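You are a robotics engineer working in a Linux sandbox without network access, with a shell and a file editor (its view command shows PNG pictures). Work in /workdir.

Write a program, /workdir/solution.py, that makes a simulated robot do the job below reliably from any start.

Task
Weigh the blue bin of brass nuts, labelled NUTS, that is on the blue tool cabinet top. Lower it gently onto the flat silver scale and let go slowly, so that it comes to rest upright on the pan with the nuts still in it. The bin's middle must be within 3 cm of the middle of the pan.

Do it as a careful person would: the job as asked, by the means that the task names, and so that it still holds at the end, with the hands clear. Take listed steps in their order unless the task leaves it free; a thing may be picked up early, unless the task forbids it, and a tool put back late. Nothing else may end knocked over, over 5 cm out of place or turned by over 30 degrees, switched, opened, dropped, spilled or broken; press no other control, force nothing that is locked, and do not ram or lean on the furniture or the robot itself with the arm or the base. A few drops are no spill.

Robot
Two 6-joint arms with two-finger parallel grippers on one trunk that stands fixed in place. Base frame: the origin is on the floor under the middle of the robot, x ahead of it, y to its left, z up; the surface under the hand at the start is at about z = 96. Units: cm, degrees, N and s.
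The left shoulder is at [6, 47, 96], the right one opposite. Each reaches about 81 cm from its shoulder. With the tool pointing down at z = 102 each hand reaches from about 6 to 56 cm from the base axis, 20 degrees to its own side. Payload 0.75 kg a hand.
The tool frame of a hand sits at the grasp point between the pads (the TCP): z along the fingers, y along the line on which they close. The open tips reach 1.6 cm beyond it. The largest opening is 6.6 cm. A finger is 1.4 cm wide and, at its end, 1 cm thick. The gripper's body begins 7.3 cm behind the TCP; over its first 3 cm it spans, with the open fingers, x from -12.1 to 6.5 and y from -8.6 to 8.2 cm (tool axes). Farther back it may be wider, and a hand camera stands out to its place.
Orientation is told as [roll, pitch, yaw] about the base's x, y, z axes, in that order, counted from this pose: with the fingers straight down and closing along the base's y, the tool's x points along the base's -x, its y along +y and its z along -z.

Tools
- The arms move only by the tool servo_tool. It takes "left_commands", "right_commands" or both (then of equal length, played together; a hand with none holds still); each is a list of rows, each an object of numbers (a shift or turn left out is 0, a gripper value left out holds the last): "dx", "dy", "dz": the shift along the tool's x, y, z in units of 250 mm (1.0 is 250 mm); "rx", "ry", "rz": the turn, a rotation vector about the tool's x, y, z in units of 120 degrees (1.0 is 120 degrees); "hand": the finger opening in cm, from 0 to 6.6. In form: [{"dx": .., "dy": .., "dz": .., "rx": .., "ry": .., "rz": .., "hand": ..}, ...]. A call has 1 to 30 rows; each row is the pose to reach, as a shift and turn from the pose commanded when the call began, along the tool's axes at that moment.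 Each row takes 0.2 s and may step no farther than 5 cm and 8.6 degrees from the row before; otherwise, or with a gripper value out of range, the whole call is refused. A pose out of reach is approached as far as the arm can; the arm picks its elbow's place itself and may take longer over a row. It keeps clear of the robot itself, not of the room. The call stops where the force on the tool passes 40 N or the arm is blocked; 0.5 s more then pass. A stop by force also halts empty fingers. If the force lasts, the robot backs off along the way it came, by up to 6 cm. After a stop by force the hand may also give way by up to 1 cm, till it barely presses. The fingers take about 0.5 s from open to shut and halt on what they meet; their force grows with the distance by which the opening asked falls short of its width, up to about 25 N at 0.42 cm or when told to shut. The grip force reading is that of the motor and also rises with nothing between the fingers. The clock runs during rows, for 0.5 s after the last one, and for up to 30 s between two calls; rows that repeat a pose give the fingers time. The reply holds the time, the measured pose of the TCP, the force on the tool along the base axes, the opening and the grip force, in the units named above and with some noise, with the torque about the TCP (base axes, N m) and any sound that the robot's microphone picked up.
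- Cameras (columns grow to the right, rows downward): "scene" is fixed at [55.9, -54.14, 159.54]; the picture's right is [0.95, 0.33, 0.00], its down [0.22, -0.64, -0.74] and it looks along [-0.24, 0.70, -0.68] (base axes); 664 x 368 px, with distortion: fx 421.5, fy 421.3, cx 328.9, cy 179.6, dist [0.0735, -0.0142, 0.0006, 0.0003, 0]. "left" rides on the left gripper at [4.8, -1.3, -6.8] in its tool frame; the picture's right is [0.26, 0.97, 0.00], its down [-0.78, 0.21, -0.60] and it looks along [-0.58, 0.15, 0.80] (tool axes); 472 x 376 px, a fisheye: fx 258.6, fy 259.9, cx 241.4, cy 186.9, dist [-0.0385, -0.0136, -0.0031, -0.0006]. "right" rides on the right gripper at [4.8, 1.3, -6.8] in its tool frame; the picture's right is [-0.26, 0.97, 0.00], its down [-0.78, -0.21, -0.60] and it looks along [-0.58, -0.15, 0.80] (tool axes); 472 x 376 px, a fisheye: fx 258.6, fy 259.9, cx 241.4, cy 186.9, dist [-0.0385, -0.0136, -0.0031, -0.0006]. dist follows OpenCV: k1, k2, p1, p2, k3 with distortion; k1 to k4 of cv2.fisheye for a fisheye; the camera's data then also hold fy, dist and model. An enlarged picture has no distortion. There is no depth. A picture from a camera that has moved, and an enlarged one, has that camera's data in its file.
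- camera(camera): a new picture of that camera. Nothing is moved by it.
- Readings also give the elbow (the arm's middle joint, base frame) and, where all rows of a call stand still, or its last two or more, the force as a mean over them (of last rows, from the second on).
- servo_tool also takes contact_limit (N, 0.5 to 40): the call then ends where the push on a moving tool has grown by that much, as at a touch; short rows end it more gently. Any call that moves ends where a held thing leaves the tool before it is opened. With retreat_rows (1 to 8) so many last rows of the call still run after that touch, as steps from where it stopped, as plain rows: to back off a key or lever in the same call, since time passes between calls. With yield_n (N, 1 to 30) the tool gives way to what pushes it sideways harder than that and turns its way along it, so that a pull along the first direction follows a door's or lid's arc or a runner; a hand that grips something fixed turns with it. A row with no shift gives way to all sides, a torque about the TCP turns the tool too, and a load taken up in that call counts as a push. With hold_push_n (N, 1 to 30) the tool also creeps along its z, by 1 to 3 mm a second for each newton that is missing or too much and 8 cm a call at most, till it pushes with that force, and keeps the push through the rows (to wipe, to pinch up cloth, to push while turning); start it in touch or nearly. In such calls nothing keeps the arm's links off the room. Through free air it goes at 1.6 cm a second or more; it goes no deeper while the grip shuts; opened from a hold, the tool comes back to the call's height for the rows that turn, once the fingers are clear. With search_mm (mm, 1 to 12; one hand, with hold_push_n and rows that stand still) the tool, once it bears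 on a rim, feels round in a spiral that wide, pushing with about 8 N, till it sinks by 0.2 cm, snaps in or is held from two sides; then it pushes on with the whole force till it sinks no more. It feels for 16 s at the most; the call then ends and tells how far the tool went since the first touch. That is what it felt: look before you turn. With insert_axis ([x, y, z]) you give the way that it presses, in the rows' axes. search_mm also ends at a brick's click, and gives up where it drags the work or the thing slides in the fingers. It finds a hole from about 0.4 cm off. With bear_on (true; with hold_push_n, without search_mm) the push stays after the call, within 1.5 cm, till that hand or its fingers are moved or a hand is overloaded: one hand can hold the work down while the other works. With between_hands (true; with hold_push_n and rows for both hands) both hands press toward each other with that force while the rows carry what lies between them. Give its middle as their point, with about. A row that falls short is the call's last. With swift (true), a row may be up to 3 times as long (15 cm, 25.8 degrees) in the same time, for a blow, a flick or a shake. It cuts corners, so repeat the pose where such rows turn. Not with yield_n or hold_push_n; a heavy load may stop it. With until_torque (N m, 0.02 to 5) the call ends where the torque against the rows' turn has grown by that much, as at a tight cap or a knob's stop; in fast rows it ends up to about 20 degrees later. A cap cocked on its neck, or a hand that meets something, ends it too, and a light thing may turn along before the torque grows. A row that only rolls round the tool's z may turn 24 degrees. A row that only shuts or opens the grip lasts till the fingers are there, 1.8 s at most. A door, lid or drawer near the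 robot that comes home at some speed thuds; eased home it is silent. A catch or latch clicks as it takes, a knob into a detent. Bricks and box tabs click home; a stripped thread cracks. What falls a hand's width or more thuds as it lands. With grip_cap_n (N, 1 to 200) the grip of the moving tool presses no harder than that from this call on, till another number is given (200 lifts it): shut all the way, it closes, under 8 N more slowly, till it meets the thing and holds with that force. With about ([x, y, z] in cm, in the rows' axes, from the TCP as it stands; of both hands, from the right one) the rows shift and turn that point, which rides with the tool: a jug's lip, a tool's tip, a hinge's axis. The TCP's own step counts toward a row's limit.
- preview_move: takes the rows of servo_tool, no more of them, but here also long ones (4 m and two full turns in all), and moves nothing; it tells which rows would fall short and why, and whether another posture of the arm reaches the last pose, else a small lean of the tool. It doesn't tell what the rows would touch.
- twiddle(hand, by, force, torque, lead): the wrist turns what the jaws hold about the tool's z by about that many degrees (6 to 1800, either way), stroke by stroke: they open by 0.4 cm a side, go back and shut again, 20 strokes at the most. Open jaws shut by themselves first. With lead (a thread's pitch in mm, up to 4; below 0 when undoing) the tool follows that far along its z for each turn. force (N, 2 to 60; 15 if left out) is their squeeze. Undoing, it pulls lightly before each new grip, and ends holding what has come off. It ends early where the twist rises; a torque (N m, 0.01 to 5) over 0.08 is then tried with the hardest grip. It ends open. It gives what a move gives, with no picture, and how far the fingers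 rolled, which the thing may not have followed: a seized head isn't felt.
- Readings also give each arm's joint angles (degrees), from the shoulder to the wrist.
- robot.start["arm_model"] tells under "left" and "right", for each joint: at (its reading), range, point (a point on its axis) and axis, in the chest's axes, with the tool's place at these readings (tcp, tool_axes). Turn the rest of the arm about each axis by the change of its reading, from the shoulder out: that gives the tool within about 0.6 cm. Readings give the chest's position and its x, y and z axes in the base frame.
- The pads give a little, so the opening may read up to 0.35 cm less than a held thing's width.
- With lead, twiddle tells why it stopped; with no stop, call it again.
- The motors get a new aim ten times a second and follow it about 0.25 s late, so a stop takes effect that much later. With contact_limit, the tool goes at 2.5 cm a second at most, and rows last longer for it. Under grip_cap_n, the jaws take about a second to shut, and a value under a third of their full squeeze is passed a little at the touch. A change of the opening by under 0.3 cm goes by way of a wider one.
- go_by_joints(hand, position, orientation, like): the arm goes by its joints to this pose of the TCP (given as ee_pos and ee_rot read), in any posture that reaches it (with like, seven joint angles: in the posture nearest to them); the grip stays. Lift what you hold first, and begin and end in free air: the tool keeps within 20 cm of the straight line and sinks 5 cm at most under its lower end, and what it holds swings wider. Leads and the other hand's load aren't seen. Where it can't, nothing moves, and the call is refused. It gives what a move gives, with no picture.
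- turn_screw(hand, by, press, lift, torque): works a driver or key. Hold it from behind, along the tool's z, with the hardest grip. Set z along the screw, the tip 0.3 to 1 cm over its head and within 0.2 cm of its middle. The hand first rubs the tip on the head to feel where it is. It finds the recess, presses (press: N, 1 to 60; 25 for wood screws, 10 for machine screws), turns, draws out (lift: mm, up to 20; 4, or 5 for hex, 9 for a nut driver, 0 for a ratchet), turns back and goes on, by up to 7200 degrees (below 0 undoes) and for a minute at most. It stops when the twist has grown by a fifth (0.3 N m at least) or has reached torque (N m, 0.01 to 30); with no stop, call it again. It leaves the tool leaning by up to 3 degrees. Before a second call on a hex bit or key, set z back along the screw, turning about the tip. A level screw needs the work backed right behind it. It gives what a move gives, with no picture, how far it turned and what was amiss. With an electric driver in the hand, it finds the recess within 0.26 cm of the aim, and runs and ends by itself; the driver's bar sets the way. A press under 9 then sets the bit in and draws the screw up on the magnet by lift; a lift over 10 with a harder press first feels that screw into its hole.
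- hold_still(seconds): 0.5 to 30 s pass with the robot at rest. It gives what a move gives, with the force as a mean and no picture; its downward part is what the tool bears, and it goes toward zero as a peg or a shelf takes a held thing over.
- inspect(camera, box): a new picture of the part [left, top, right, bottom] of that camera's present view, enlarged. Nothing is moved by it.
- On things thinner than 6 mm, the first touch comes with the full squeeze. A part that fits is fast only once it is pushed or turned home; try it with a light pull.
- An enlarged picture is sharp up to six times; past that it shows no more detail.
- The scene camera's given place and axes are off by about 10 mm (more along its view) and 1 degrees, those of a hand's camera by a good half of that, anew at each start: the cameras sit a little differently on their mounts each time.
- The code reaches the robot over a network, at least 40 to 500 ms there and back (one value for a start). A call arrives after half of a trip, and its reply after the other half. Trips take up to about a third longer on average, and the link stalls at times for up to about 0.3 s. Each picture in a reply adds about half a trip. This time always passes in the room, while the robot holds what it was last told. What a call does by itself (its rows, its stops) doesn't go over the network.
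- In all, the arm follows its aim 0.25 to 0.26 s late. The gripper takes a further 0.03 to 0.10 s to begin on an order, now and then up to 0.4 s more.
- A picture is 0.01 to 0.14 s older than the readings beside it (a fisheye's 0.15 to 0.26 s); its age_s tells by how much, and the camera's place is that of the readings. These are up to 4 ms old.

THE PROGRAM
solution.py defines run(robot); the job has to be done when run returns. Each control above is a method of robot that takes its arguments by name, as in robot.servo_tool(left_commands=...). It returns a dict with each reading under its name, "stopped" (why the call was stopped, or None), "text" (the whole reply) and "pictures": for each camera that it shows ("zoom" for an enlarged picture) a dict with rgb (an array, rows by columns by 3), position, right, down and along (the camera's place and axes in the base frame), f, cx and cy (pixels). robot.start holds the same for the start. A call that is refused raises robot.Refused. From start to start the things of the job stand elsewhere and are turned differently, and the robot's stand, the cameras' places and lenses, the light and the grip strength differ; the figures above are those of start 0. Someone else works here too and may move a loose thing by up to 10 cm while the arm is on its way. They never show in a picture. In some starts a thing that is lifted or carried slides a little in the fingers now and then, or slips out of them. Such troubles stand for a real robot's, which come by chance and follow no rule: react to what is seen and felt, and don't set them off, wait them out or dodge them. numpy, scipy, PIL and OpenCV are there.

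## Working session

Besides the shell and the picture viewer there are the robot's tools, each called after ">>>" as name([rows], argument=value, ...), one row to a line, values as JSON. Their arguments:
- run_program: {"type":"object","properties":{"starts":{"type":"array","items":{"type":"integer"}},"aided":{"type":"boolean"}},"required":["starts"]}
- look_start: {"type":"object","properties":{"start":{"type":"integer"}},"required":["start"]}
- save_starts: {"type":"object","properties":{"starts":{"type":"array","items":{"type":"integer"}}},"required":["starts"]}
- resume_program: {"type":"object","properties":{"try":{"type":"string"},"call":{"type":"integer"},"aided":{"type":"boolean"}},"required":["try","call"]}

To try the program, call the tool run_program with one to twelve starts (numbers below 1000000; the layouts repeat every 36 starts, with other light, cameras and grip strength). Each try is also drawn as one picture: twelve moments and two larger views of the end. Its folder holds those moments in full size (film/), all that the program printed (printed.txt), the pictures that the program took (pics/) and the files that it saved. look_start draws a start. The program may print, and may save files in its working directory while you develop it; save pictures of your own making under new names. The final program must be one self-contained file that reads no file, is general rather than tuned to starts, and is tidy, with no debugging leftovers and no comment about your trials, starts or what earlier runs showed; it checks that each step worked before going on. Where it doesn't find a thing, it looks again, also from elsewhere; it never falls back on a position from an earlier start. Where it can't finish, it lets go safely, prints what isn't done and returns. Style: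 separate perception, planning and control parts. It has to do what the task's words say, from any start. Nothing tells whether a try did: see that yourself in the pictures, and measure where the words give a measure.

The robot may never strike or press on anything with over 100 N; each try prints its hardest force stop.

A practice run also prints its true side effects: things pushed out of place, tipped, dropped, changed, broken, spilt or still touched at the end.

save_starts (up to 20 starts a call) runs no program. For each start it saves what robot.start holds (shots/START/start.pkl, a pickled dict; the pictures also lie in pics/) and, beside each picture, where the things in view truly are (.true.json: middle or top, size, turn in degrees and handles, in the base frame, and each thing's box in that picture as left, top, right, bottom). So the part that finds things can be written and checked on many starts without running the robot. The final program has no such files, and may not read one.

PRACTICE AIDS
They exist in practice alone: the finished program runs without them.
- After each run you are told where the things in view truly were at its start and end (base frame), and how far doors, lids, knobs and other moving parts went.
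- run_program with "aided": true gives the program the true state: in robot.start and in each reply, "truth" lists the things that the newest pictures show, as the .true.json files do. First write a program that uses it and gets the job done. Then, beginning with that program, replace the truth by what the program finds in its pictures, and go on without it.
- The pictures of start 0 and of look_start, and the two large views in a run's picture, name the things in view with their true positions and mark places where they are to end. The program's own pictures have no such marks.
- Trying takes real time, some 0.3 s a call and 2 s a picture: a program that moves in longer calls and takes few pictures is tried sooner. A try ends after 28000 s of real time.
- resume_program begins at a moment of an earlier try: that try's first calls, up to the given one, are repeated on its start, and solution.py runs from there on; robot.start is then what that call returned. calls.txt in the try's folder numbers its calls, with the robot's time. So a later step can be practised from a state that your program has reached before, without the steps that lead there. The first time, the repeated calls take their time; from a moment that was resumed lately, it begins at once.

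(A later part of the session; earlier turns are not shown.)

View /workdir/dev/m.png

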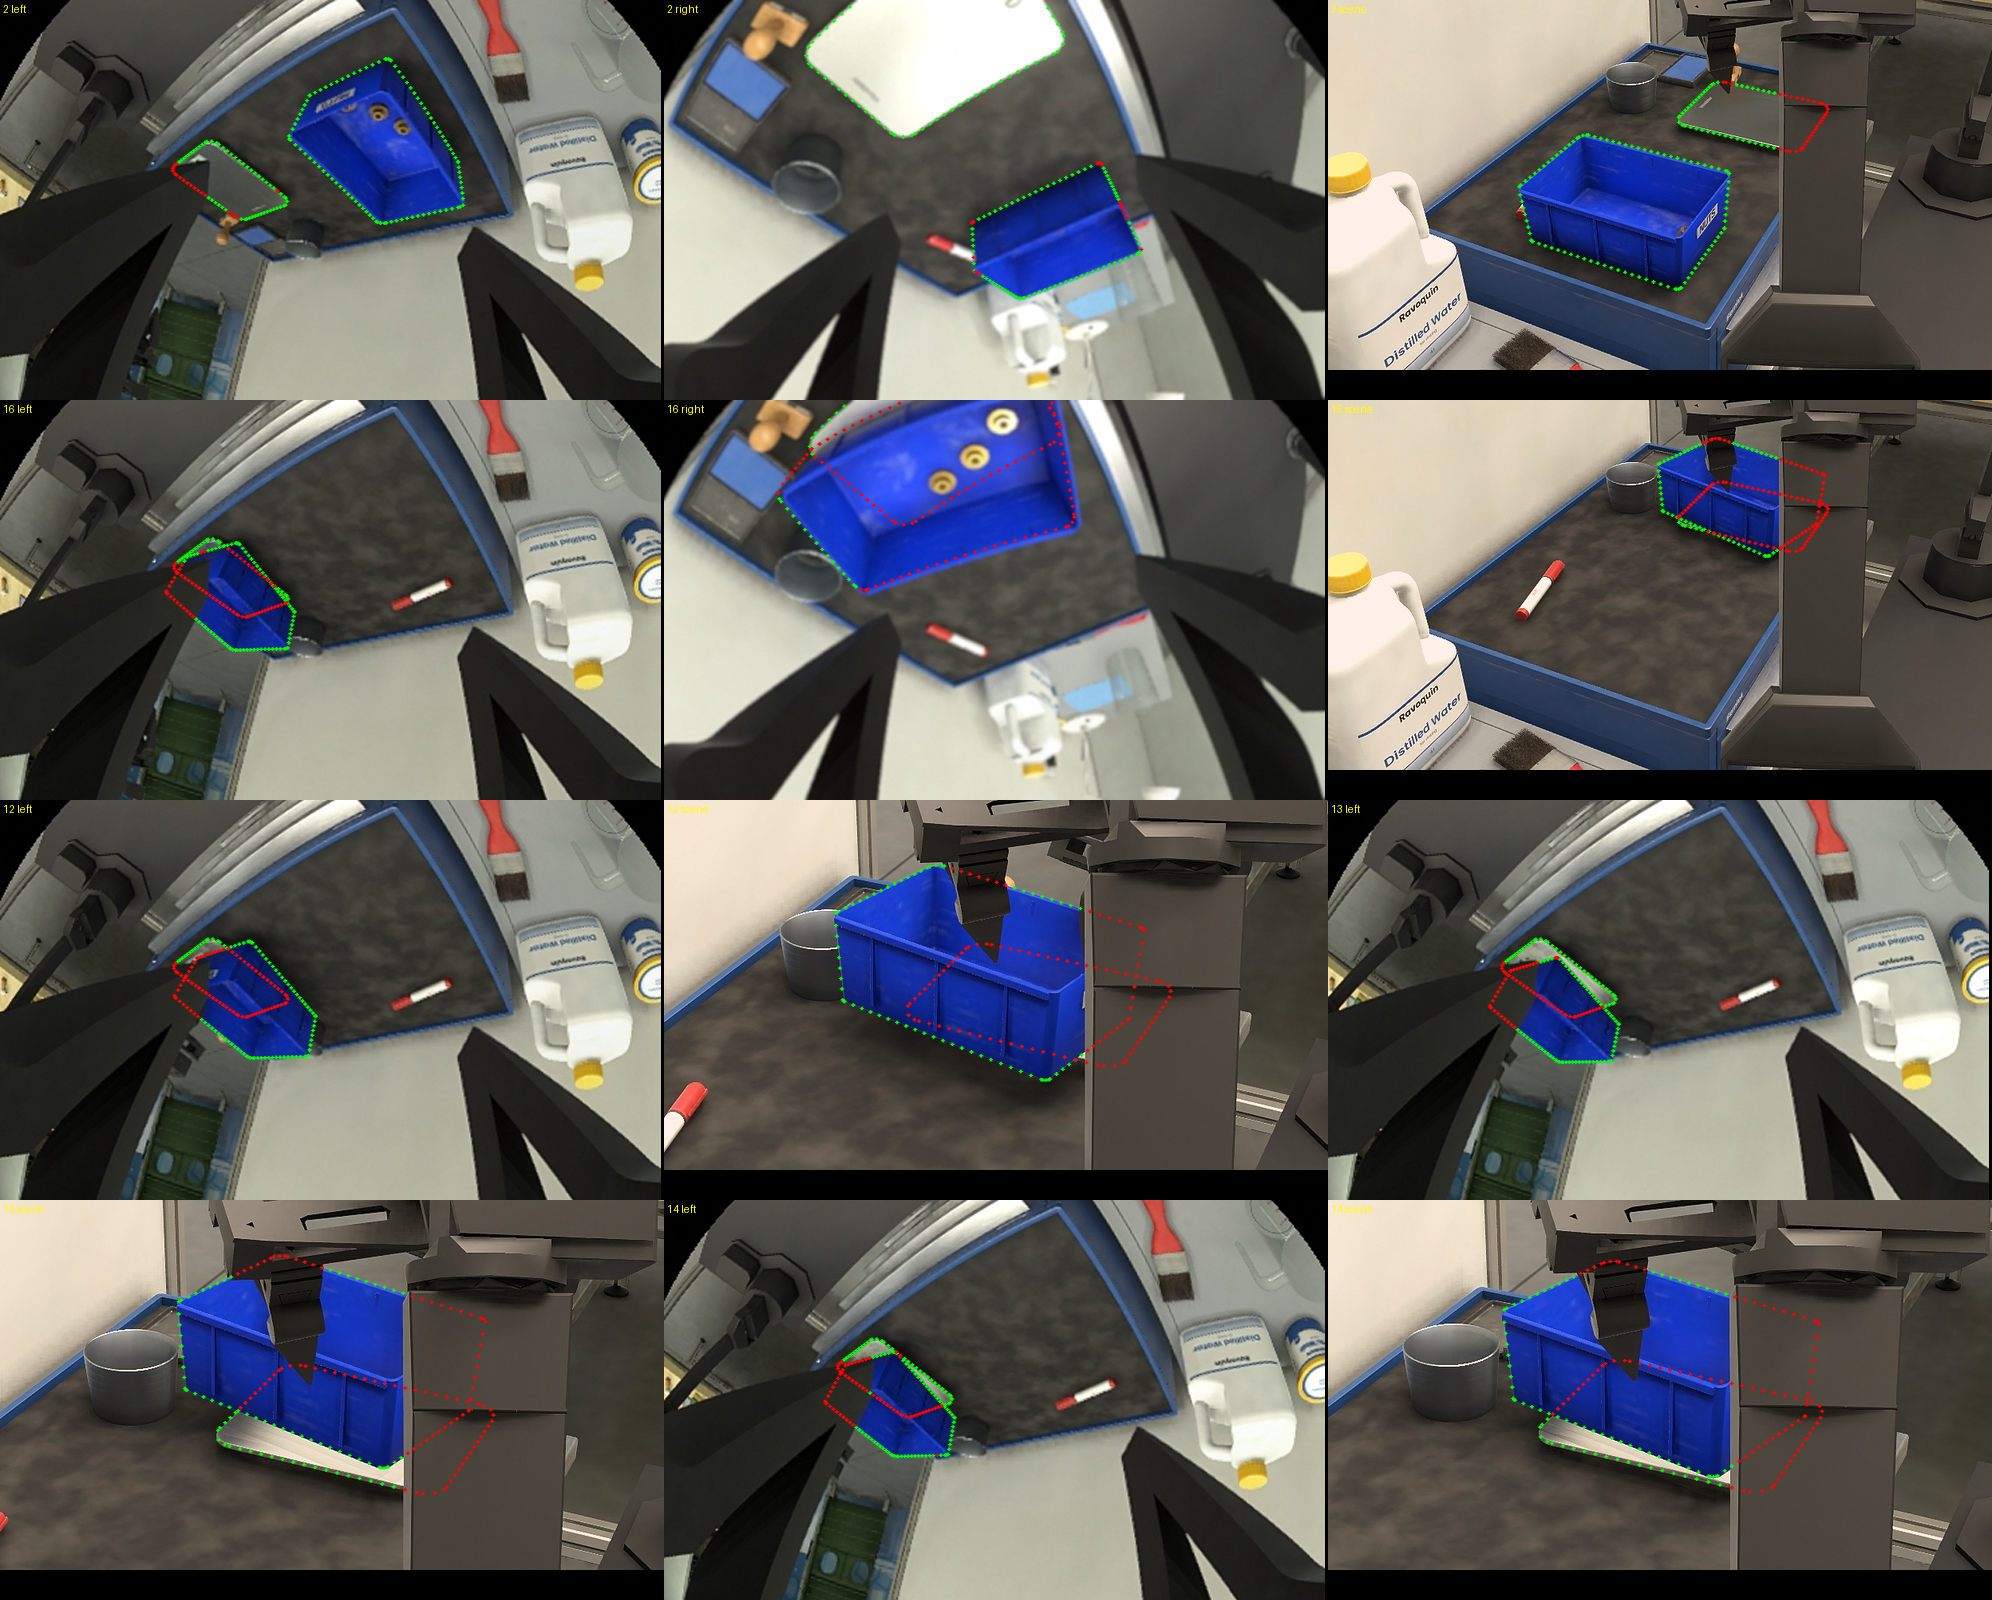

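```bash
cd /workdir; cat src/10_head.py src/20_perception.py
```

```text
"""Weigh the blue bin of nuts: carry it by an end wall and set it down on the scale.

Lengths are in cm and angles in degrees. A pose is a 4 x 4 matrix in the base frame.
The bin's frame lies in the middle of its underside, x along its length. The scale's
frame lies in the middle of the pan's surface, x pointing away from the display.
"""
import itertools
from dataclasses import dataclass

import cv2
import numpy as np
from scipy import ndimage
from scipy.spatial.distance import cdist
from scipy.spatial.transform import Rotation

TABLE_Z = 96.0
BIN_LENGTH, BIN_WIDTH, BIN_HEIGHT = 23.5, 15.0, 8.8
BIN_LIP, BIN_TAPER, BIN_WALL = 0.38, 0.47, 0.3
SCALE_LENGTH, SCALE_WIDTH, PAN_Z = 21.85, 16.8, TABLE_Z + 1.8
PLATE_MIDDLE = np.array([-1.8, 0.0, 0.0])
BUTTON, BUTTON_RADIUS = np.array([-10.4, -5.5, 0.2]), 0.85
PAN_TOLERANCE = 3.0
SIDES = {"left": 1, "right": -1}
OTHER = {"left": "right", "right": "left"}


class Setback(Exception):
    """A step did not work; the job is taken up again from a new look."""


# ---------------------------------------------------------------- geometry

def make_pose(position=(0, 0, 0), rotation=np.eye(3)):
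    pose = np.eye(4)
    pose[:3, :3], pose[:3, 3] = rotation, position
    return pose


def shift(x=0.0, y=0.0, z=0.0):
    return make_pose((x, y, z))


def spin(axes, angles):
    return make_pose(rotation=Rotation.from_euler(axes, angles, degrees=True).as_matrix())


def level_pose(x, y, z, yaw):
    return shift(x, y, z) @ spin("z", yaw)


def inverse(pose):
    return np.linalg.inv(pose)


def transform(pose, points):
    return np.asarray(points) @ pose[:3, :3].T + pose[:3, 3]


def yaw_of(pose):
    return np.degrees(np.arctan2(pose[1, 0], pose[0, 0]))


def tilt_of(pose):
    return np.degrees(np.arccos(np.clip(pose[2, 2], -1, 1)))


def difference(goal, pose):
    """The shift and the rotation vector (degrees) that take pose to goal, in base axes."""
    turn = Rotation.from_matrix(goal[:3, :3] @ pose[:3, :3].T).as_rotvec(degrees=True)
    return np.concatenate([goal[:3, 3] - pose[:3, 3], turn])


def advance(pose, step):
    """The pose after a step of the kind that difference gives."""
    turn = Rotation.from_rotvec(step[3:], degrees=True).as_matrix()
    return make_pose(pose[:3, 3] + step[:3], turn @ pose[:3, :3])


def size_of(step):
    return np.linalg.norm(step[:3]), np.linalg.norm(step[3:])


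def near(goal, pose, tolerance):
    """Whether two poses agree within tolerance (cm, degrees)."""
    return bool(np.all(np.less(size_of(difference(goal, pose)), tolerance)))


def unit(vectors):
    return vectors / np.linalg.norm(vectors, axis=-1, keepdims=True)


def grid(*axes):
    """Every combination of the axes' values, one to a row."""
    return np.stack(np.meshgrid(*axes, indexing="ij"), axis=-1).reshape(-1, len(axes))


def rounded_rectangle(length, width, radius):
    """Points about 1 cm apart round a rectangle with round corners, and their normals."""
    points, normals = [], []
    half = np.array([length / 2 - radius, width / 2 - radius, 0.0])
    corners = [half * signs for signs in ((1, 1, 0), (-1, 1, 0), (-1, -1, 0), (1, -1, 0))]
    for k, corner in enumerate(corners):
        for angle in np.radians(90 * k + np.array([15, 45, 75, 90])):
            normals.append(np.array([np.cos(angle), np.sin(angle), 0.0]))
            points.append(corner + radius * normals[-1])
        start, side = points[-1], corners[(k + 1) % 4] - corner
        for part in np.linspace(0, 1, int(np.linalg.norm(side)) + 1)[1:]:
            points.append(start + part * side)
            normals.append(normals[-1])
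    return np.array(points), np.array(normals)


# -------------------------------------------------------------- perception

RESTING = (5, 5, 0.02, 0.05, 0.05, 10)
LOOSE = (3, 3, 2, 6, 6, 10)
SCENE_CAMERA_ERROR = (0.7, 0.7, 0.7, 0.7, 0.7, 0.7)
HAND_CAMERA_ERROR = (0.6, 0.6, 0.6, 2.5, 2.5, 2.5)
WORK_AREA_MIDDLE, WORK_AREA_EXTENT = np.array([48.0, 0.0]), (21, 81)
LEAST_SUPPORT = 0.7


class Lens:
    """Maps points in a camera's frame to its pixels."""

    def __init__(self, picture):
        self.focal = np.array([picture["f"], picture.get("fy", picture["f"])])
        self.centre = np.array([picture["cx"], picture["cy"]])
        self.size = np.array(picture["rgb"].shape[1::-1])
        self.fisheye = picture.get("model") == "fisheye"
        self.dist = np.asarray(picture.get("dist", np.zeros(5)))

    def pixels(self, points):
        """Pixel coordinates, and whether each falls on the picture."""
        k = self.dist
        depth = np.maximum(points[..., 2], 1e-3)
        x, y = (np.clip(points[..., i] / depth, -3, 3) for i in (0, 1))
        r2 = x * x + y * y
        if self.fisheye:
            angle = np.arctan(np.sqrt(r2))
            gain = angle * np.polyval([*k[::-1], 1], angle ** 2) / (np.sqrt(r2) + 1e-9)
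            x, y, field = x * gain, y * gain, 2.2
        else:
            gain = np.polyval([k[4], k[1], k[0], 1], r2)
            x, y = (x * gain + 2 * k[2] * x * y + k[3] * (r2 + 2 * x * x),
                    y * gain + 2 * k[3] * x * y + k[2] * (r2 + 2 * y * y))
            field = 2.5
        pixels = np.stack([x, y], axis=-1) * self.focal + self.centre
        inside = ((pixels >= 1) & (pixels <= self.size - 2)).all(axis=-1)
        return pixels, inside & (r2 < field)


def camera_pose(picture):
    axes = np.array([picture["right"], picture["down"], picture["along"]]).T
    return make_pose(picture["position"], Rotation.from_matrix(axes).as_matrix())


class View:
    """A picture as colour layers, with the camera's pose as given and as corrected."""

    def __init__(self, camera, picture):
        self.camera, self.lens = camera, Lens(picture)
        self.given = self.pose = camera_pose(picture)
        self.spread = SCENE_CAMERA_ERROR if camera == "scene" else HAND_CAMERA_ERROR
        rgb = cv2.GaussianBlur(picture["rgb"].astype(np.float32), (0, 0), 0.7)
        red, green, blue = np.moveaxis(rgb, -1, 0)
        self.layers = {
            "blue": (blue - np.maximum(red, green) - np.maximum(green - red, 0)) / (blue + 15),
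            "bright": np.log(rgb.mean(axis=-1) + 20),
            "brass": (np.minimum(red, green) - blue) / (red + 15),
        }

    def pixels(self, points):
        return self.lens.pixels(transform(inverse(self.pose), points))

    def sample(self, layer, points):
        """The layer where base-frame points appear, NaN outside the picture."""
        pixels, inside = self.pixels(points)
        values = ndimage.map_coordinates(self.layers[layer], [pixels[..., 1], pixels[..., 0]],
                                         order=1, mode="nearest")
        return np.where(inside, values, np.nan)


class Prism:
    """An upright convex shape that is told from its surroundings by one colour layer."""

    layer, least_step, fringe = None, None, 0.0

    def __init__(self, top, bottom, normals):
        self.top, self.bottom, self.normals = top, bottom, normals
        self.middle = (top.mean(axis=0) + bottom.mean(axis=0)) / 2

    def outline(self, pose, eye):
        """Points of the silhouette seen from eye, and the outward direction at each."""
        eye = transform(inverse(pose), eye)
        facing = ((eye - self.bottom) * self.normals).sum(axis=1) > 0
        points = [np.where(facing[:, None], self.bottom, self.top)]
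        tangents = [np.cross([0, 0, 1], self.normals)]
        parts = np.linspace(0, 1, int(self.top[0, 2] - self.bottom[0, 2]) + 1)[1:-1, None]
        for i in np.flatnonzero(facing != np.roll(facing, 1)):
            foot, head = ((ring[i] + ring[i - 1]) / 2 for ring in (self.bottom, self.top))
            points.append(foot + parts * (head - foot))
            tangents.append(np.tile(head - foot, (len(parts), 1)))
        points = np.concatenate(points)
        outward = unit(np.cross(np.concatenate(tangents), points - eye))
        outward *= np.sign(((points - self.middle) * outward).sum(axis=1))[:, None]
        return transform(pose, points), outward @ pose[:3, :3].T

    def edges(self, view, pose, window):
        """How far outward of each silhouette point the picture has the edge (NaN: none)."""
        eye = view.pose[:3, 3]
        points, outward = self.outline(pose, eye)
        pixel = np.linalg.norm(points - eye, axis=1).mean() / view.lens.focal[0]
        stride = max(pixel / 2, window / 25)
        count = int(np.ceil(window / stride)) + 4
        offsets = np.arange(-count, count + 1) * stride
        lines = points[:, None] + offsets[None, :, None] * outward[:, None]
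        values = view.sample(self.layer, lines)
        steps = np.nan_to_num(values[:, :-6] - values[:, 6:])
        steps *= self.plausible(view.sample("blue", lines))
        offsets = offsets[3:-3]
        best = np.argmax(steps * np.exp(-0.5 * (offsets / window) ** 2), axis=1)
        peak = steps[np.arange(len(points)), best]
        crest = np.abs(np.arange(len(offsets)) - best[:, None]) <= 4
        weights = np.maximum(steps - 0.6 * peak[:, None], 0) * crest + 1e-12
        found = (weights * offsets).sum(axis=1) / weights.sum(axis=1) - self.fringe * pixel
        return points, outward, np.where(peak > self.least_step, found, np.nan), pixel

    def support(self, view, pose):
        """The share of the silhouette that the picture shows where the pose puts it."""
        found = self.edges(view, pose, 0.6)[2]
        return np.mean(np.abs(found) < 0.3)


class BinShape(Prism):
    layer, least_step, fringe = "blue", 0.13, 0.6

    def __init__(self):
        body, normals = rounded_rectangle(BIN_LENGTH, BIN_WIDTH, 1.0)
        rim = body + normals * [0, BIN_LIP, 0] + [0, 0, BIN_HEIGHT]
        super().__init__(rim, body - BIN_TAPER * normals + [0, 0, 0.25], normals)
        self.probes = grid(np.linspace(-10.8, 10.8, 4), np.linspace(-6.5, 6.5, 3), (0.8, 8.2))

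    def plausible(self, blue):
        return (blue[:, :-6] > 0.25) & (blue[:, 6:] < 0.45)

    def likeness(self, values):
        return np.nan_to_num(np.clip((values - 0.25) / 0.2, 0, 1)).mean(axis=-1)


class ScaleShape(Prism):
    layer, least_step = "bright", 0.1

    def __init__(self):
        plate, normals = rounded_rectangle(SCALE_LENGTH, SCALE_WIDTH, 2.0)
        plate += PLATE_MIDDLE
        super().__init__(plate, plate - [0, 0, 0.4], normals)
        self.probes = np.concatenate([(plate + side * normals)[::4] for side in (-1.3, 1.3)])

    def plausible(self, blue):
        return (blue[:, :-6] < 0.3) & (blue[:, 6:] < 0.3)

    def likeness(self, values):
        inner, outer = np.split(values, 2, axis=-1)
        return np.nan_to_num(np.clip((inner - outer) / 0.3, -0.5, 1)).mean(axis=-1)


BIN, SCALE = BinShape(), ScaleShape()


class Thing:
    """A shape at an estimated pose."""

    def __init__(self, shape, pose):
        self.shape, self.pose = shape, pose

    def support(self, views):
        return sum(self.shape.support(view, self.pose) for view in views)


def search(shape, views, middle, extent, cell=0.5):
    """The level pose within extent (x, y) of middle that looks most like the shape."""
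    heights, level = np.unique(shape.probes[:, 2], return_inverse=True)
    border = int(np.linalg.norm(shape.probes[:, :2], axis=1).max() / cell) + 1
    counts = [int(half / cell) for half in extent]
    axes = [np.arange(-count - border, count + border + 1) * cell for count in counts]
    lattice = (middle + grid(*axes, heights)).reshape(*map(len, axes), -1, 3)
    maps = [view.sample(shape.layer, lattice) for view in views]
    places = border + grid(*(np.arange(0, 2 * count + 1, 3) for count in counts))
    best = (-np.inf, None)
    for yaw in range(-90, 90, 6):
        offsets = np.rint(transform(spin("z", yaw), shape.probes)[:, :2] / cell).astype(int)
        i, j = np.moveaxis(places[:, None] + offsets, -1, 0)
        scores = sum(shape.likeness(values[i, j, level]) for values in maps)
        if scores.max() > best[0]:
            x, y, _ = lattice[(*places[scores.argmax()], 0)]
            best = (scores.max(), level_pose(x, y, middle[2], yaw))
    return best[1]


def align(view, things):
    """Turns a camera's pose until the things lie roughly where its picture shows them."""
    eye, swing = view.pose[:3, 3], np.linspace(-3.6, 3.6, 19) * view.spread[-1]
    turns = grid(swing, swing, swing[1::2]) @ view.pose[:3, :3].T
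    matrices = Rotation.from_rotvec(turns, degrees=True).as_matrix()
    scores = -0.006 * ((turns / view.spread[-1]) ** 2).sum(axis=1)
    for thing in things:
        rays = transform(thing.pose, thing.shape.probes) - eye
        scores += thing.shape.likeness(view.sample(thing.shape.layer, eye + rays @ matrices))
    view.pose = advance(view.pose, np.concatenate([np.zeros(3), turns[scores.argmax()]]))


def fit(things, views, priors, windows=(2.5, 1.8, 1.2, 0.8, 0.5, 0.4)):
    """Moves things and cameras until the silhouettes lie on the edges in the pictures.

    priors maps each thing or view that may move to its expected pose and the spread
    of that (three shifts, three turns).
    """
    slots = {item: slice(6 * k, 6 * k + 6) for k, item in enumerate(priors)}
    for window in np.repeat(windows, 3):
        matrix, vector = np.zeros((6 * len(slots),) * 2), np.zeros(6 * len(slots))
        for item, (expected, spread) in priors.items():
            weights = np.asarray(spread, dtype=float) ** -2
            matrix[slots[item], slots[item]] += np.diag(weights)
            vector[slots[item]] += weights * difference(expected, item.pose)
        for thing, view in itertools.product(things, views):
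            points, outward, found, pixel = thing.shape.edges(view, thing.pose, window)
            rows = np.zeros((len(points), len(vector)))
            for item, sign in ((thing, 1), (view, -1)):
                if item in slots:
                    lever = np.radians(np.cross(points - item.pose[:3, 3], outward))
                    rows[:, slots[item]] = sign * np.hstack([outward, lever])
            trust = np.nan_to_num(1 / (1 + (3 * found / window) ** 2) ** 2)
            weights = trust / (0.15 ** 2 + pixel ** 2 + (window / 3) ** 2)
            matrix += rows.T @ (weights[:, None] * rows)
            vector += rows.T @ (weights * np.nan_to_num(found))
        step = np.linalg.solve(matrix, vector)
        for item, slot in slots.items():
            item.pose = advance(item.pose, step[slot])


def refit(shape, guess, views, spread):
    thing = Thing(shape, guess)
    fit([thing], views, {thing: (guess, spread)})
    return thing


def button_contrast(pose, views):
    """How much darker than the plate round it the tare button's place looks."""
    ring = np.array([[np.cos(a), np.sin(a), 0] for a in np.radians(range(0, 360, 30))])
    spots = transform(pose, BUTTON + np.array([0.55 * ring, 1.5 * ring]))
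    levels = [np.median(view.sample("bright", spots), axis=1) for view in views]
    return np.nansum([plate - button for button, plate in levels])


def facing_button(pose, views):
    """The scale's outline fits two poses: turns this one round if the button says so."""
    turned = pose @ shift(*(2 * PLATE_MIDDLE)) @ spin("z", 180)
    return turned if button_contrast(turned, views) > button_contrast(pose, views) + 0.5 else pose


def shows_nuts(pose, views):
    """Whether brass is seen on the floor of the bin at this pose."""
    floor = transform(pose, grid(np.arange(-10, 10.1, 0.5), np.arange(-6, 6.1, 0.5), (1.2,)))
    return any(np.sum(view.sample("brass", floor) > 0.15) >= 4 for view in views)


class Tracker:
    """Keeps the poses of the bin and the scale, and of the cameras that have stayed put."""

    def __init__(self):
        self.bin = self.scale = None
        self.calibrated = {}

    def places(self):
        return np.array([self.bin.pose[:3, 3], self.scale.pose[:3, 3]])

    def recall(self, views):
        """Gives cameras that have not moved their known poses; returns priors for the rest."""
        unsure = {}
        for view in views:
            known = self.calibrated.get(view.camera)
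            if known and near(view.given, known.given, (0.4, 0.5)):
                view.pose = known.pose @ inverse(known.given) @ view.given
            else:
                unsure[view] = (view.given, view.spread)
        return unsure

    def find_scale(self, views, middle, extent):
        """The scale where it was last seen, unless the pictures plainly have it elsewhere."""
        found = refit(SCALE, search(SCALE, views, [*middle, PAN_Z], extent), views, RESTING)
        if self.scale and found.support(views) < self.scale.support(views) + 0.25 * len(views):
            return self.scale
        return Thing(SCALE, facing_button(found.pose, views))

    def survey(self, views):
        """Looks for both things in the whole work area and corrects the cameras by them."""
        unsure = self.recall(views)
        spread = LOOSE if self.scale else RESTING
        middle, extent, things = WORK_AREA_MIDDLE, WORK_AREA_EXTENT, []
        for _ in range(2):
            things[:1] = [Thing(BIN, search(BIN, views, [*middle, TABLE_Z], extent))]
            priors = {things[0]: (things[0].pose, spread), **unsure}
            for view in unsure:
                align(view, things)
            fit(things, views, priors)
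            things[1:] = [self.find_scale(views, WORK_AREA_MIDDLE, WORK_AREA_EXTENT)]
            if things[1] is not self.scale:
                priors[things[1]] = (things[1].pose, RESTING)
            fit(things, views, priors)
            middle, extent = things[0].pose[:2, 3], (6, 6)
        if any(thing is not self.scale and thing.support(views) < LEAST_SUPPORT
               for thing in things):
            return False
        self.bin, self.scale = things
        self.calibrated = {view.camera: view for view in views}
        return True

    def follow(self, views, expected):
        """Finds the bin near its expected pose with the cameras that have stayed put."""
        unsure = self.recall(views)
        views = [view for view in views if view not in unsure]
        guesses = expected, search(BIN, views, expected[:3, 3], (12, 12))
        options = [refit(BIN, guess, views, LOOSE) for guess in guesses]
        best = max(options, key=lambda option: option.support(views) + 0.1 * (option is options[0]))
        if best.support(views) < LEAST_SUPPORT / 2:
            return False
        self.bin, self.scale = best, self.find_scale(views, self.scale.pose[:2, 3], (12, 12))
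        return True
```

```bash
cd /workdir; cat src/30_planning.py src/40_control.py
```

```text
# ---------------------------------------------------------------- planning

SHOULDER = np.array([6.0, 47.0, 96.0])
LINK_LENGTH, WRIST_TO_TCP = 30.3, 20.0
LONGEST_REACH, SHORTEST_REACH, GREATEST_BEND = 59.2, 25.0, 121.0
DOWN = make_pose(rotation=np.diag([-1.0, 1.0, -1.0]))
HAND_CAMERA, GAZE_ANGLE = np.array([4.8, 0.0, -6.8]), 21.0
CARRY_Z = PAN_Z + 2.0
STANDOFF = 7.0
# Set down square, the bin would press the tare button; turned and shifted, its corner clears it.
LANDING = level_pose(0.4, 1.5, 0.0, -14.0)
PARKING_DISTANCE = 19.0


def skeleton(side, hand):
    """Shoulder, elbow, wrist and TCP of an arm whose hand has this pose."""
    shoulder = SHOULDER * [1, SIDES[side], 1]
    wrist = transform(hand, [0, 0, -WRIST_TO_TCP])
    along = unit(wrist - shoulder)
    rise = np.sqrt(max(LINK_LENGTH ** 2 - np.sum((wrist - shoulder) ** 2) / 4, 0))
    elbow = (shoulder + wrist) / 2 + rise * unit([0, 0, 1] - along * along[2])
    return np.array([shoulder, elbow, wrist, hand[:3, 3]])


def reachable(side, hand):
    shoulder, elbow, wrist, tcp = skeleton(side, hand)
    bend = np.degrees(np.arccos(unit(wrist - elbow) @ unit(tcp - wrist)))
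    return (SHORTEST_REACH < np.linalg.norm(wrist - shoulder) < LONGEST_REACH
            and bend < GREATEST_BEND)


def within_reach(side, hand):
    """The pose, drawn toward the shoulder if the stretched arm would fall short of it."""
    shoulder, _, wrist, _ = skeleton(side, hand)
    excess = max(np.linalg.norm(wrist - shoulder) - LONGEST_REACH - 1.0, 0)
    return shift(*(excess * unit(shoulder - wrist))) @ hand


def chain(points, count=8):
    """Points along the line that joins the given ones."""
    return np.concatenate([np.linspace(a, b, count) for a, b in zip(points, points[1:])])


def gaze(eye, target):
    """The hand's pose that puts its camera at eye and shows target above the fingertips."""
    x, y, z = target - eye
    yaw, slope = np.degrees([np.arctan2(y, x), np.arctan2(np.hypot(x, y), -z)])
    return shift(*eye) @ spin("ZY", (yaw, GAZE_ANGLE - slope)) @ DOWN @ shift(*-HAND_CAMERA)


def plan_lookout(side, targets, scene_eye, keep_clear=()):
    """A pose from which this hand sees the targets without being in anything's way."""
    middle = np.mean(targets, axis=0)
    sight_lines = np.concatenate([chain([target, scene_eye], 25) for target in targets])
    options = []
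    for eye in grid(range(14, 39, 6), SIDES[side] * np.arange(-12, 61, 6), (126, 132, 138)):
        hand = gaze(eye, middle)
        if not reachable(side, hand):
            continue
        body = chain(skeleton(side, hand))
        ranges = np.linalg.norm(targets - eye, axis=1)
        steepness = np.degrees(np.arcsin((eye[2] - middle[2]) / np.linalg.norm(eye - middle)))
        spread = np.degrees(np.arccos(unit(targets - eye) @ unit(middle - eye))).max()
        cost = (ranges.max() / 4 + abs(steepness - 48) / 3 + max(spread - 15, 0)
                + max(18 - cdist(body, sight_lines).min(), 0)
                + 2 * max(SIDES[side] * (middle[1] - eye[1]), 0))
        if len(keep_clear):
            cost += 5 * max(24 - cdist(body, keep_clear).min(), 0)
        options.append((cost, hand))
    return min(options, key=lambda option: option[0])[1]


def grip_on_wall(side, tilt):
    """The hand's pose in the bin's frame: astride the near end wall, leaning to its own side."""
    depth = np.interp(tilt, (45, 55), (2.3, 1.2))
    return (shift(-(BIN_LENGTH - BIN_WALL) / 2, 0, BIN_HEIGHT - depth)
            @ spin("XZ", (-SIDES[side] * tilt, -SIDES[side] * 90)) @ DOWN)


def plan_route(start, goal):
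    """Level poses of the bin, just above the scale: up, in line with the goal, then across."""
    first = level_pose(*start[:2, 3], CARRY_Z, yaw_of(start))
    last = level_pose(*goal[:2, 3], CARRY_Z, yaw_of(goal))
    corner = level_pose(last[0, 3], first[1, 3], CARRY_Z, yaw_of(start))
    route = [first]
    for end in (corner, last):
        begin, step = route[-1], difference(end, route[-1])
        count = int(np.ceil((size_of(step)[0] - 1.0) / 7.0))
        route += [advance(begin, step * k / count) for k in range(1, count + 1)]
    return route + [last]


def facing_away(pose):
    """The bin is alike at both ends: of its two poses, the one with x away from the robot."""
    return pose if pose[0, 0] >= 0 else pose @ spin("z", 180)


def settled(pose):
    """The bin's pose set flat on the cabinet top or on the pan, if it nearly is so."""
    for height in (TABLE_Z, PAN_Z):
        if abs(pose[2, 3] - height) < 0.6 and tilt_of(pose) < 3.0:
            return level_pose(*pose[:2, 3], height, yaw_of(pose))
    return pose


def corner_heights(pose):
    corners = grid((-1, 1), (-1, 1), (0,)) * [BIN_LENGTH / 2, BIN_WIDTH / 2, 0]
    return transform(pose, corners)[:, 2]


@dataclass
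class Carry:
    side: str
    grip: np.ndarray
    start: np.ndarray
    goal: np.ndarray

    def sweep(self):
        """Points that the carrying arm passes through."""
        hands = [shift(z=rise) @ pose @ self.grip
                 for pose in (self.start, self.goal) for rise in (0, STANDOFF)]
        return np.concatenate([chain(skeleton(self.side, hand)) for hand in hands])


def plan_carry(start, goal):
    """The arm and grip that take the bin from start to goal with the least lean, if any."""
    poses = [start, goal, shift(z=STANDOFF - 1.0) @ start, *plan_route(start, goal)]
    for tilt, side in itertools.product(range(15, 55, 3), SIDES):
        grip = grip_on_wall(side, tilt)
        if all(reachable(side, pose @ grip) for pose in poses):
            return Carry(side, grip, start, goal)
    return None


def plan_job(bin_pose, scale_pose):
    """A carry onto the pan or, if no one arm can do that, to a place beside the scale."""
    start = facing_away(settled(bin_pose))
    carry = plan_carry(start, facing_away(scale_pose @ LANDING))
    if carry is None and abs(start[1, 3] - scale_pose[1, 3]) > PARKING_DISTANCE + 2:
        beside = scale_pose[1, 3] + np.copysign(PARKING_DISTANCE, start[1, 3] - scale_pose[1, 3])
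        carry = plan_carry(start, level_pose(scale_pose[0, 3], beside, TABLE_Z, 0))
    return carry


@dataclass
class Lookouts:
    poses: dict
    targets: np.ndarray

    def suit(self, carry, targets):
        """Whether the free hand can watch this carry from its lookout without hindering it."""
        watcher = OTHER[carry.side]
        body = chain(skeleton(watcher, self.poses[watcher]))
        return (cdist(body, carry.sweep()).min() > 18
                and np.linalg.norm(targets - self.targets, axis=1).max() < 12)


def plan_lookouts(targets, scene_eye, carry=None):
    """Lookouts for both hands, the free hand's clear of the carry if one is planned."""
    holder, sweep = (carry.side, carry.sweep()) if carry else ("left", ())
    watcher = OTHER[holder]
    poses = {watcher: plan_lookout(watcher, targets, scene_eye, sweep)}
    poses[holder] = plan_lookout(holder, targets, scene_eye,
                                 chain(skeleton(watcher, poses[watcher])))
    return Lookouts(poses, targets)


def faults(bin_pose, scale_pose):
    """What keeps the bin's place from being the one asked for."""
    x, y, z = transform(inverse(scale_pose), bin_pose[:3, 3])
    button = transform(inverse(bin_pose) @ scale_pose, BUTTON)
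    beyond = np.maximum(np.abs(button[:2]) - [BIN_LENGTH / 2, BIN_WIDTH / 2], 0)
    checks = {
        "the bin does not stand upright on the pan": abs(z) > 0.8 or tilt_of(bin_pose) > 4,
        "the bin is not in the middle of the pan": np.hypot(x, y) > PAN_TOLERANCE - 0.4,
        "the bin stands on the tare button": np.linalg.norm(beyond) < BUTTON_RADIUS / 2,
    }
    return [fault for fault, applies in checks.items() if applies]


# ----------------------------------------------------------------- control

TRAVEL, CAREFUL, CREEP = 3.5, 1.2, 0.2
WIDE_OPEN, ON_WALL = 6.6, (0.1, 0.9)
HOVER = 1.3
GRIP_SAG = 3.0
SEARCH_SPOTS = ((46, 0), (46, 35), (46, -35))
ATTEMPTS = 8


class Link:
    """The robot, with the readings of its latest reply."""

    def __init__(self, robot):
        self.robot, self.readings = robot, dict(robot.start)

    def call(self, control, **arguments):
        try:
            reply = getattr(self.robot, control)(**arguments)
        except self.robot.Refused as refusal:
            raise Setback(f"{control} was refused ({refusal})") from refusal
        self.readings.update(reply)
        return reply


class Arm:
    """One arm. Its joints are soft, so every move is reckoned from the measured pose."""

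    def __init__(self, link, side):
        self.link, self.side = link, side
        self.aim = self.pose

    def reading(self, name):
        return self.link.readings[f"{self.side}_{name}"]

    @property
    def pose(self):
        return shift(*self.reading("ee_pos")) @ spin("xyz", self.reading("ee_rot")) @ DOWN

    @property
    def holding(self):
        return ON_WALL[0] < self.reading("width") < ON_WALL[1]

    def play(self, aims, openings):
        rows = []
        for aim, opening in zip(aims, openings):
            values = difference(inverse(self.aim) @ aim, np.eye(4)) / np.repeat([25, 120], 3)
            rows.append(dict(zip(("dx", "dy", "dz", "rx", "ry", "rz"), values.tolist())))
            if opening is not None:
                rows[-1]["hand"] = float(opening)
        reply = self.link.call("servo_tool", **{f"{self.side}_commands": rows})
        if reply["stopped"]:
            self.aim = self.pose
            raise Setback(f"the {self.side} arm was stopped ({reply['stopped']})")
        self.aim = aims[-1]

    def nudge(self, step, pace):
        """Changes the aim by step, easing in and out, by at most pace cm a row."""
        step = difference(within_reach(self.side, advance(self.aim, step)), self.aim)
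        distance, angle = size_of(step)
        count = int(np.pi / 2 * max(distance / pace, angle / min(3 * pace, 5.5))) + 1
        parts = (1 - np.cos(np.linspace(0, np.pi, count + 1)[1:])) / 2
        aims = [advance(self.aim, step * part) for part in (*parts, 1.0)]
        for first in range(0, len(aims), 30):
            self.play(aims[first:first + 30], itertools.repeat(None))

    def move(self, goal, pace, tolerance=(3.0, 6.0), tries=4):
        """Goes to goal and corrects what is left, until it is within tolerance (cm, degrees)."""
        for _ in range(tries):
            if near(goal, self.pose, tolerance):
                return
            self.nudge(difference(goal, self.pose), pace)

    def set_fingers(self, *openings):
        self.play([self.aim] * len(openings), openings)

    def pinch(self):
        """Shuts the fingers slowly, so that they do not jerk the bin."""
        self.set_fingers(*np.linspace(WIDE_OPEN, 0, 19)[1:], 0, 0)

    def release(self):
        """Eases the grip first, then opens slowly."""
        self.set_fingers(*np.repeat([0.32, 0.65, 1.0], 4), *np.linspace(1.4, WIDE_OPEN, 14))

    def touch_down(self, step=0.4):
        """Sinks along a straight line until the hand no longer follows its aim."""
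        line, slack = self.pose, 3.0
        for _ in range(40):
            height = self.pose[2, 3]
            correction = 0.5 * difference(line, self.pose) * (slack > 0.9)
            correction[2] = -step
            self.nudge(correction, CREEP)
            slack = 1.1 if height - self.pose[2, 3] > 0.4 * step else slack - step
            if slack < 0:
                return
        raise Setback("nothing bore the bin as it was lowered")

    def withdraw(self):
        """Draws the open fingers straight up out of the bin."""
        start = self.pose
        for rise in (STANDOFF / 3, STANDOFF):
            self.move(shift(z=rise) @ start, CAREFUL, (1.0, 3.0), tries=2)


class Job:
    """Looks, carries the bin and looks again, until it stands on the pan."""

    def __init__(self, robot):
        self.link = Link(robot)
        self.arms = {side: Arm(self.link, side) for side in SIDES}
        self.start_views = [View(*item) for item in robot.start["pictures"].items()]
        self.overview = View("scene", robot.start["pictures"]["scene"])
        self.tracker = Tracker()
        self.lookouts = None
        self.in_hand = None

    def look(self, sides, targets=None):
        """Pictures from these hands and from the scene camera, that one enlarged on targets."""
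        views = [View(side, self.link.call("camera", camera=side)["pictures"][side])
                 for side in sides]
        size = self.overview.lens.size
        box = np.array([(0, 0), size])
        if targets is not None:
            space = targets[:, None] + grid((-19, 19), (-16, 16), (-3, 9))
            pixels = self.overview.pixels(space.reshape(-1, 3))[0]
            box = np.clip([pixels.min(axis=0), pixels.max(axis=0)], 0, size)
        if np.all(box[1] - box[0] > 40) and np.all(box[1] - box[0] < size):
            reply = self.link.call("inspect", camera="scene", box=box.astype(int).ravel().tolist())
            return [*views, View("scene", reply["pictures"]["zoom"])]
        return [*views, View("scene", self.link.call("camera", camera="scene")["pictures"]["scene"])]

    def choose_lookouts(self, tracker):
        carry = plan_job(tracker.bin.pose, tracker.scale.pose)
        self.lookouts = plan_lookouts(tracker.places(), self.overview.pose[:3, 3], carry)

    def take_lookouts(self):
        """Sends first the hand whose lookout lies farther from the other hand."""
        def room(side):
            return size_of(difference(self.lookouts.poses[side], self.arms[OTHER[side]].pose))[0]

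        for side in sorted(SIDES, key=room, reverse=True):
            self.arms[side].move(self.lookouts.poses[side], TRAVEL)

    def survey(self):
        """Finds the bin and the scale, from other lookouts if need be; returns the pictures."""
        if self.lookouts is None:
            glance = Tracker()
            if glance.survey(self.start_views):
                self.choose_lookouts(glance)
        if self.lookouts:
            self.take_lookouts()
            views = self.look(SIDES, self.lookouts.targets)
            if self.tracker.survey(views):
                return views
        for x, y in SEARCH_SPOTS:
            targets = np.array([(x, y + 12, PAN_Z), (x, y - 12, PAN_Z)])
            self.lookouts = plan_lookouts(targets, self.overview.pose[:3, 3])
            self.take_lookouts()
            views = self.look(SIDES)
            if self.tracker.survey(views):
                return views
        raise Setback("the bin and the scale were not both found")

    def watch(self, carry, expected):
        """The bin's pose as the free hand and the scene camera see it."""
        targets = np.array([expected[:3, 3], self.tracker.scale.pose[:3, 3]])
        if not self.tracker.follow(self.look([OTHER[carry.side]], targets), expected):
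            raise Setback("the bin is out of sight")
        return facing_away(self.tracker.bin.pose)

    def grasp(self, arm, carry):
        hand = carry.start @ carry.grip
        for rise, pace, tolerance in ((STANDOFF, TRAVEL, (0.6, 2.0)), (0.0, CAREFUL, (0.35, 1.5))):
            arm.move(shift(z=rise) @ hand, pace, tolerance)
            if not near(self.watch(carry, carry.start), carry.start, (1.2, 5.0)):
                raise Setback("the bin has been moved")
        if not near(hand, arm.pose, (1.2, 5.0)):
            raise Setback("the hand did not get to the bin's wall")
        arm.pinch()
        if not arm.holding:
            raise Setback("the fingers missed the bin's wall")
        self.in_hand = inverse(arm.pose) @ self.watch(carry, carry.start)

    def check_hold(self, arm, carry):
        """Sees how the bin hangs in the hand now, and returns its pose."""
        if not arm.holding:
            raise Setback("the bin has slipped out")
        seen = self.watch(carry, arm.pose @ self.in_hand)
        self.in_hand = inverse(arm.pose) @ seen
        if not near(seen @ carry.grip, arm.pose, (3.5, 22.0)):
            raise Setback("the bin has slid too far in the fingers")
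        return seen

    def steer(self, arm, carry, pose, tolerance):
        """Brings the held bin to pose, and returns where it is seen then."""
        arm.move(pose @ inverse(self.in_hand), CAREFUL, tolerance, tries=6)
        return self.check_hold(arm, carry)

    def convey(self, arm, carry):
        """Takes the bin along its route, never going on while a corner hangs low."""
        route = plan_route(carry.start, carry.goal)
        self.in_hand = self.in_hand @ spin("y", GRIP_SAG)
        for pose in route[:-1]:
            for _ in range(4):
                if corner_heights(self.steer(arm, carry, pose, (0.6, 1.5))).min() > PAN_Z + 1.0:
                    break
            else:
                raise Setback("the bin could not be kept clear of the scale")

    def set_down(self, arm, carry):
        hover = shift(z=HOVER) @ carry.goal @ spin("y", 1.0)
        for _ in range(6):
            if not near(self.steer(arm, carry, hover, (0.25, 1.0)), hover, (0.45, 1.8)):
                continue
            arm.touch_down()
            seen = self.check_hold(arm, carry)
            if near(seen, carry.goal, (0.9, 3.0)) and tilt_of(seen) < 2.0:
                arm.release()
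                arm.withdraw()
                return
        raise Setback("the bin could not be seated at its goal")

    def let_go(self):
        """Sets down whatever a hand holds and brings the hands up clear of it."""
        for arm in self.arms.values():
            steps = [arm.touch_down] if arm.holding else []
            if arm.reading("width") < WIDE_OPEN - 1:
                steps.append(arm.release)
            if arm.pose[2, 3] < CARRY_Z + BIN_HEIGHT + 2:
                steps.append(arm.withdraw)
            for step in steps:
                try:
                    step()
                except Setback as setback:
                    print(f"While letting go: {setback}.")

    def attempt(self):
        """Looks; if the bin is not in its place, moves it. Returns whether it was."""
        views = self.survey()
        bin_pose, scale_pose = self.tracker.bin.pose, self.tracker.scale.pose
        self.undone = faults(bin_pose, scale_pose)
        if not self.undone:
            self.undone = [] if shows_nuts(bin_pose, views) else ["no nuts are seen in the bin"]
            return True
        carry = plan_job(bin_pose, scale_pose)
        if carry is None:
            raise Setback("neither arm can carry the bin from where it stands")
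        if not self.lookouts.suit(carry, self.tracker.places()):
            self.choose_lookouts(self.tracker)
            return False
        arm = self.arms[carry.side]
        self.grasp(arm, carry)
        self.convey(arm, carry)
        self.set_down(arm, carry)
        return False

    def run(self):
        self.undone = ["the bin has not been found"]
        for _ in range(ATTEMPTS):
            try:
                if self.attempt():
                    break
            except Setback as setback:
                print(f"Setback: {setback}.")
                self.let_go()
        if self.undone:
            print(f"Not done: {'; '.join(self.undone)}.")
        else:
            print("The bin stands on the pan with its nuts, and the hands are clear.")


def run(robot):
    Job(robot).run()
```

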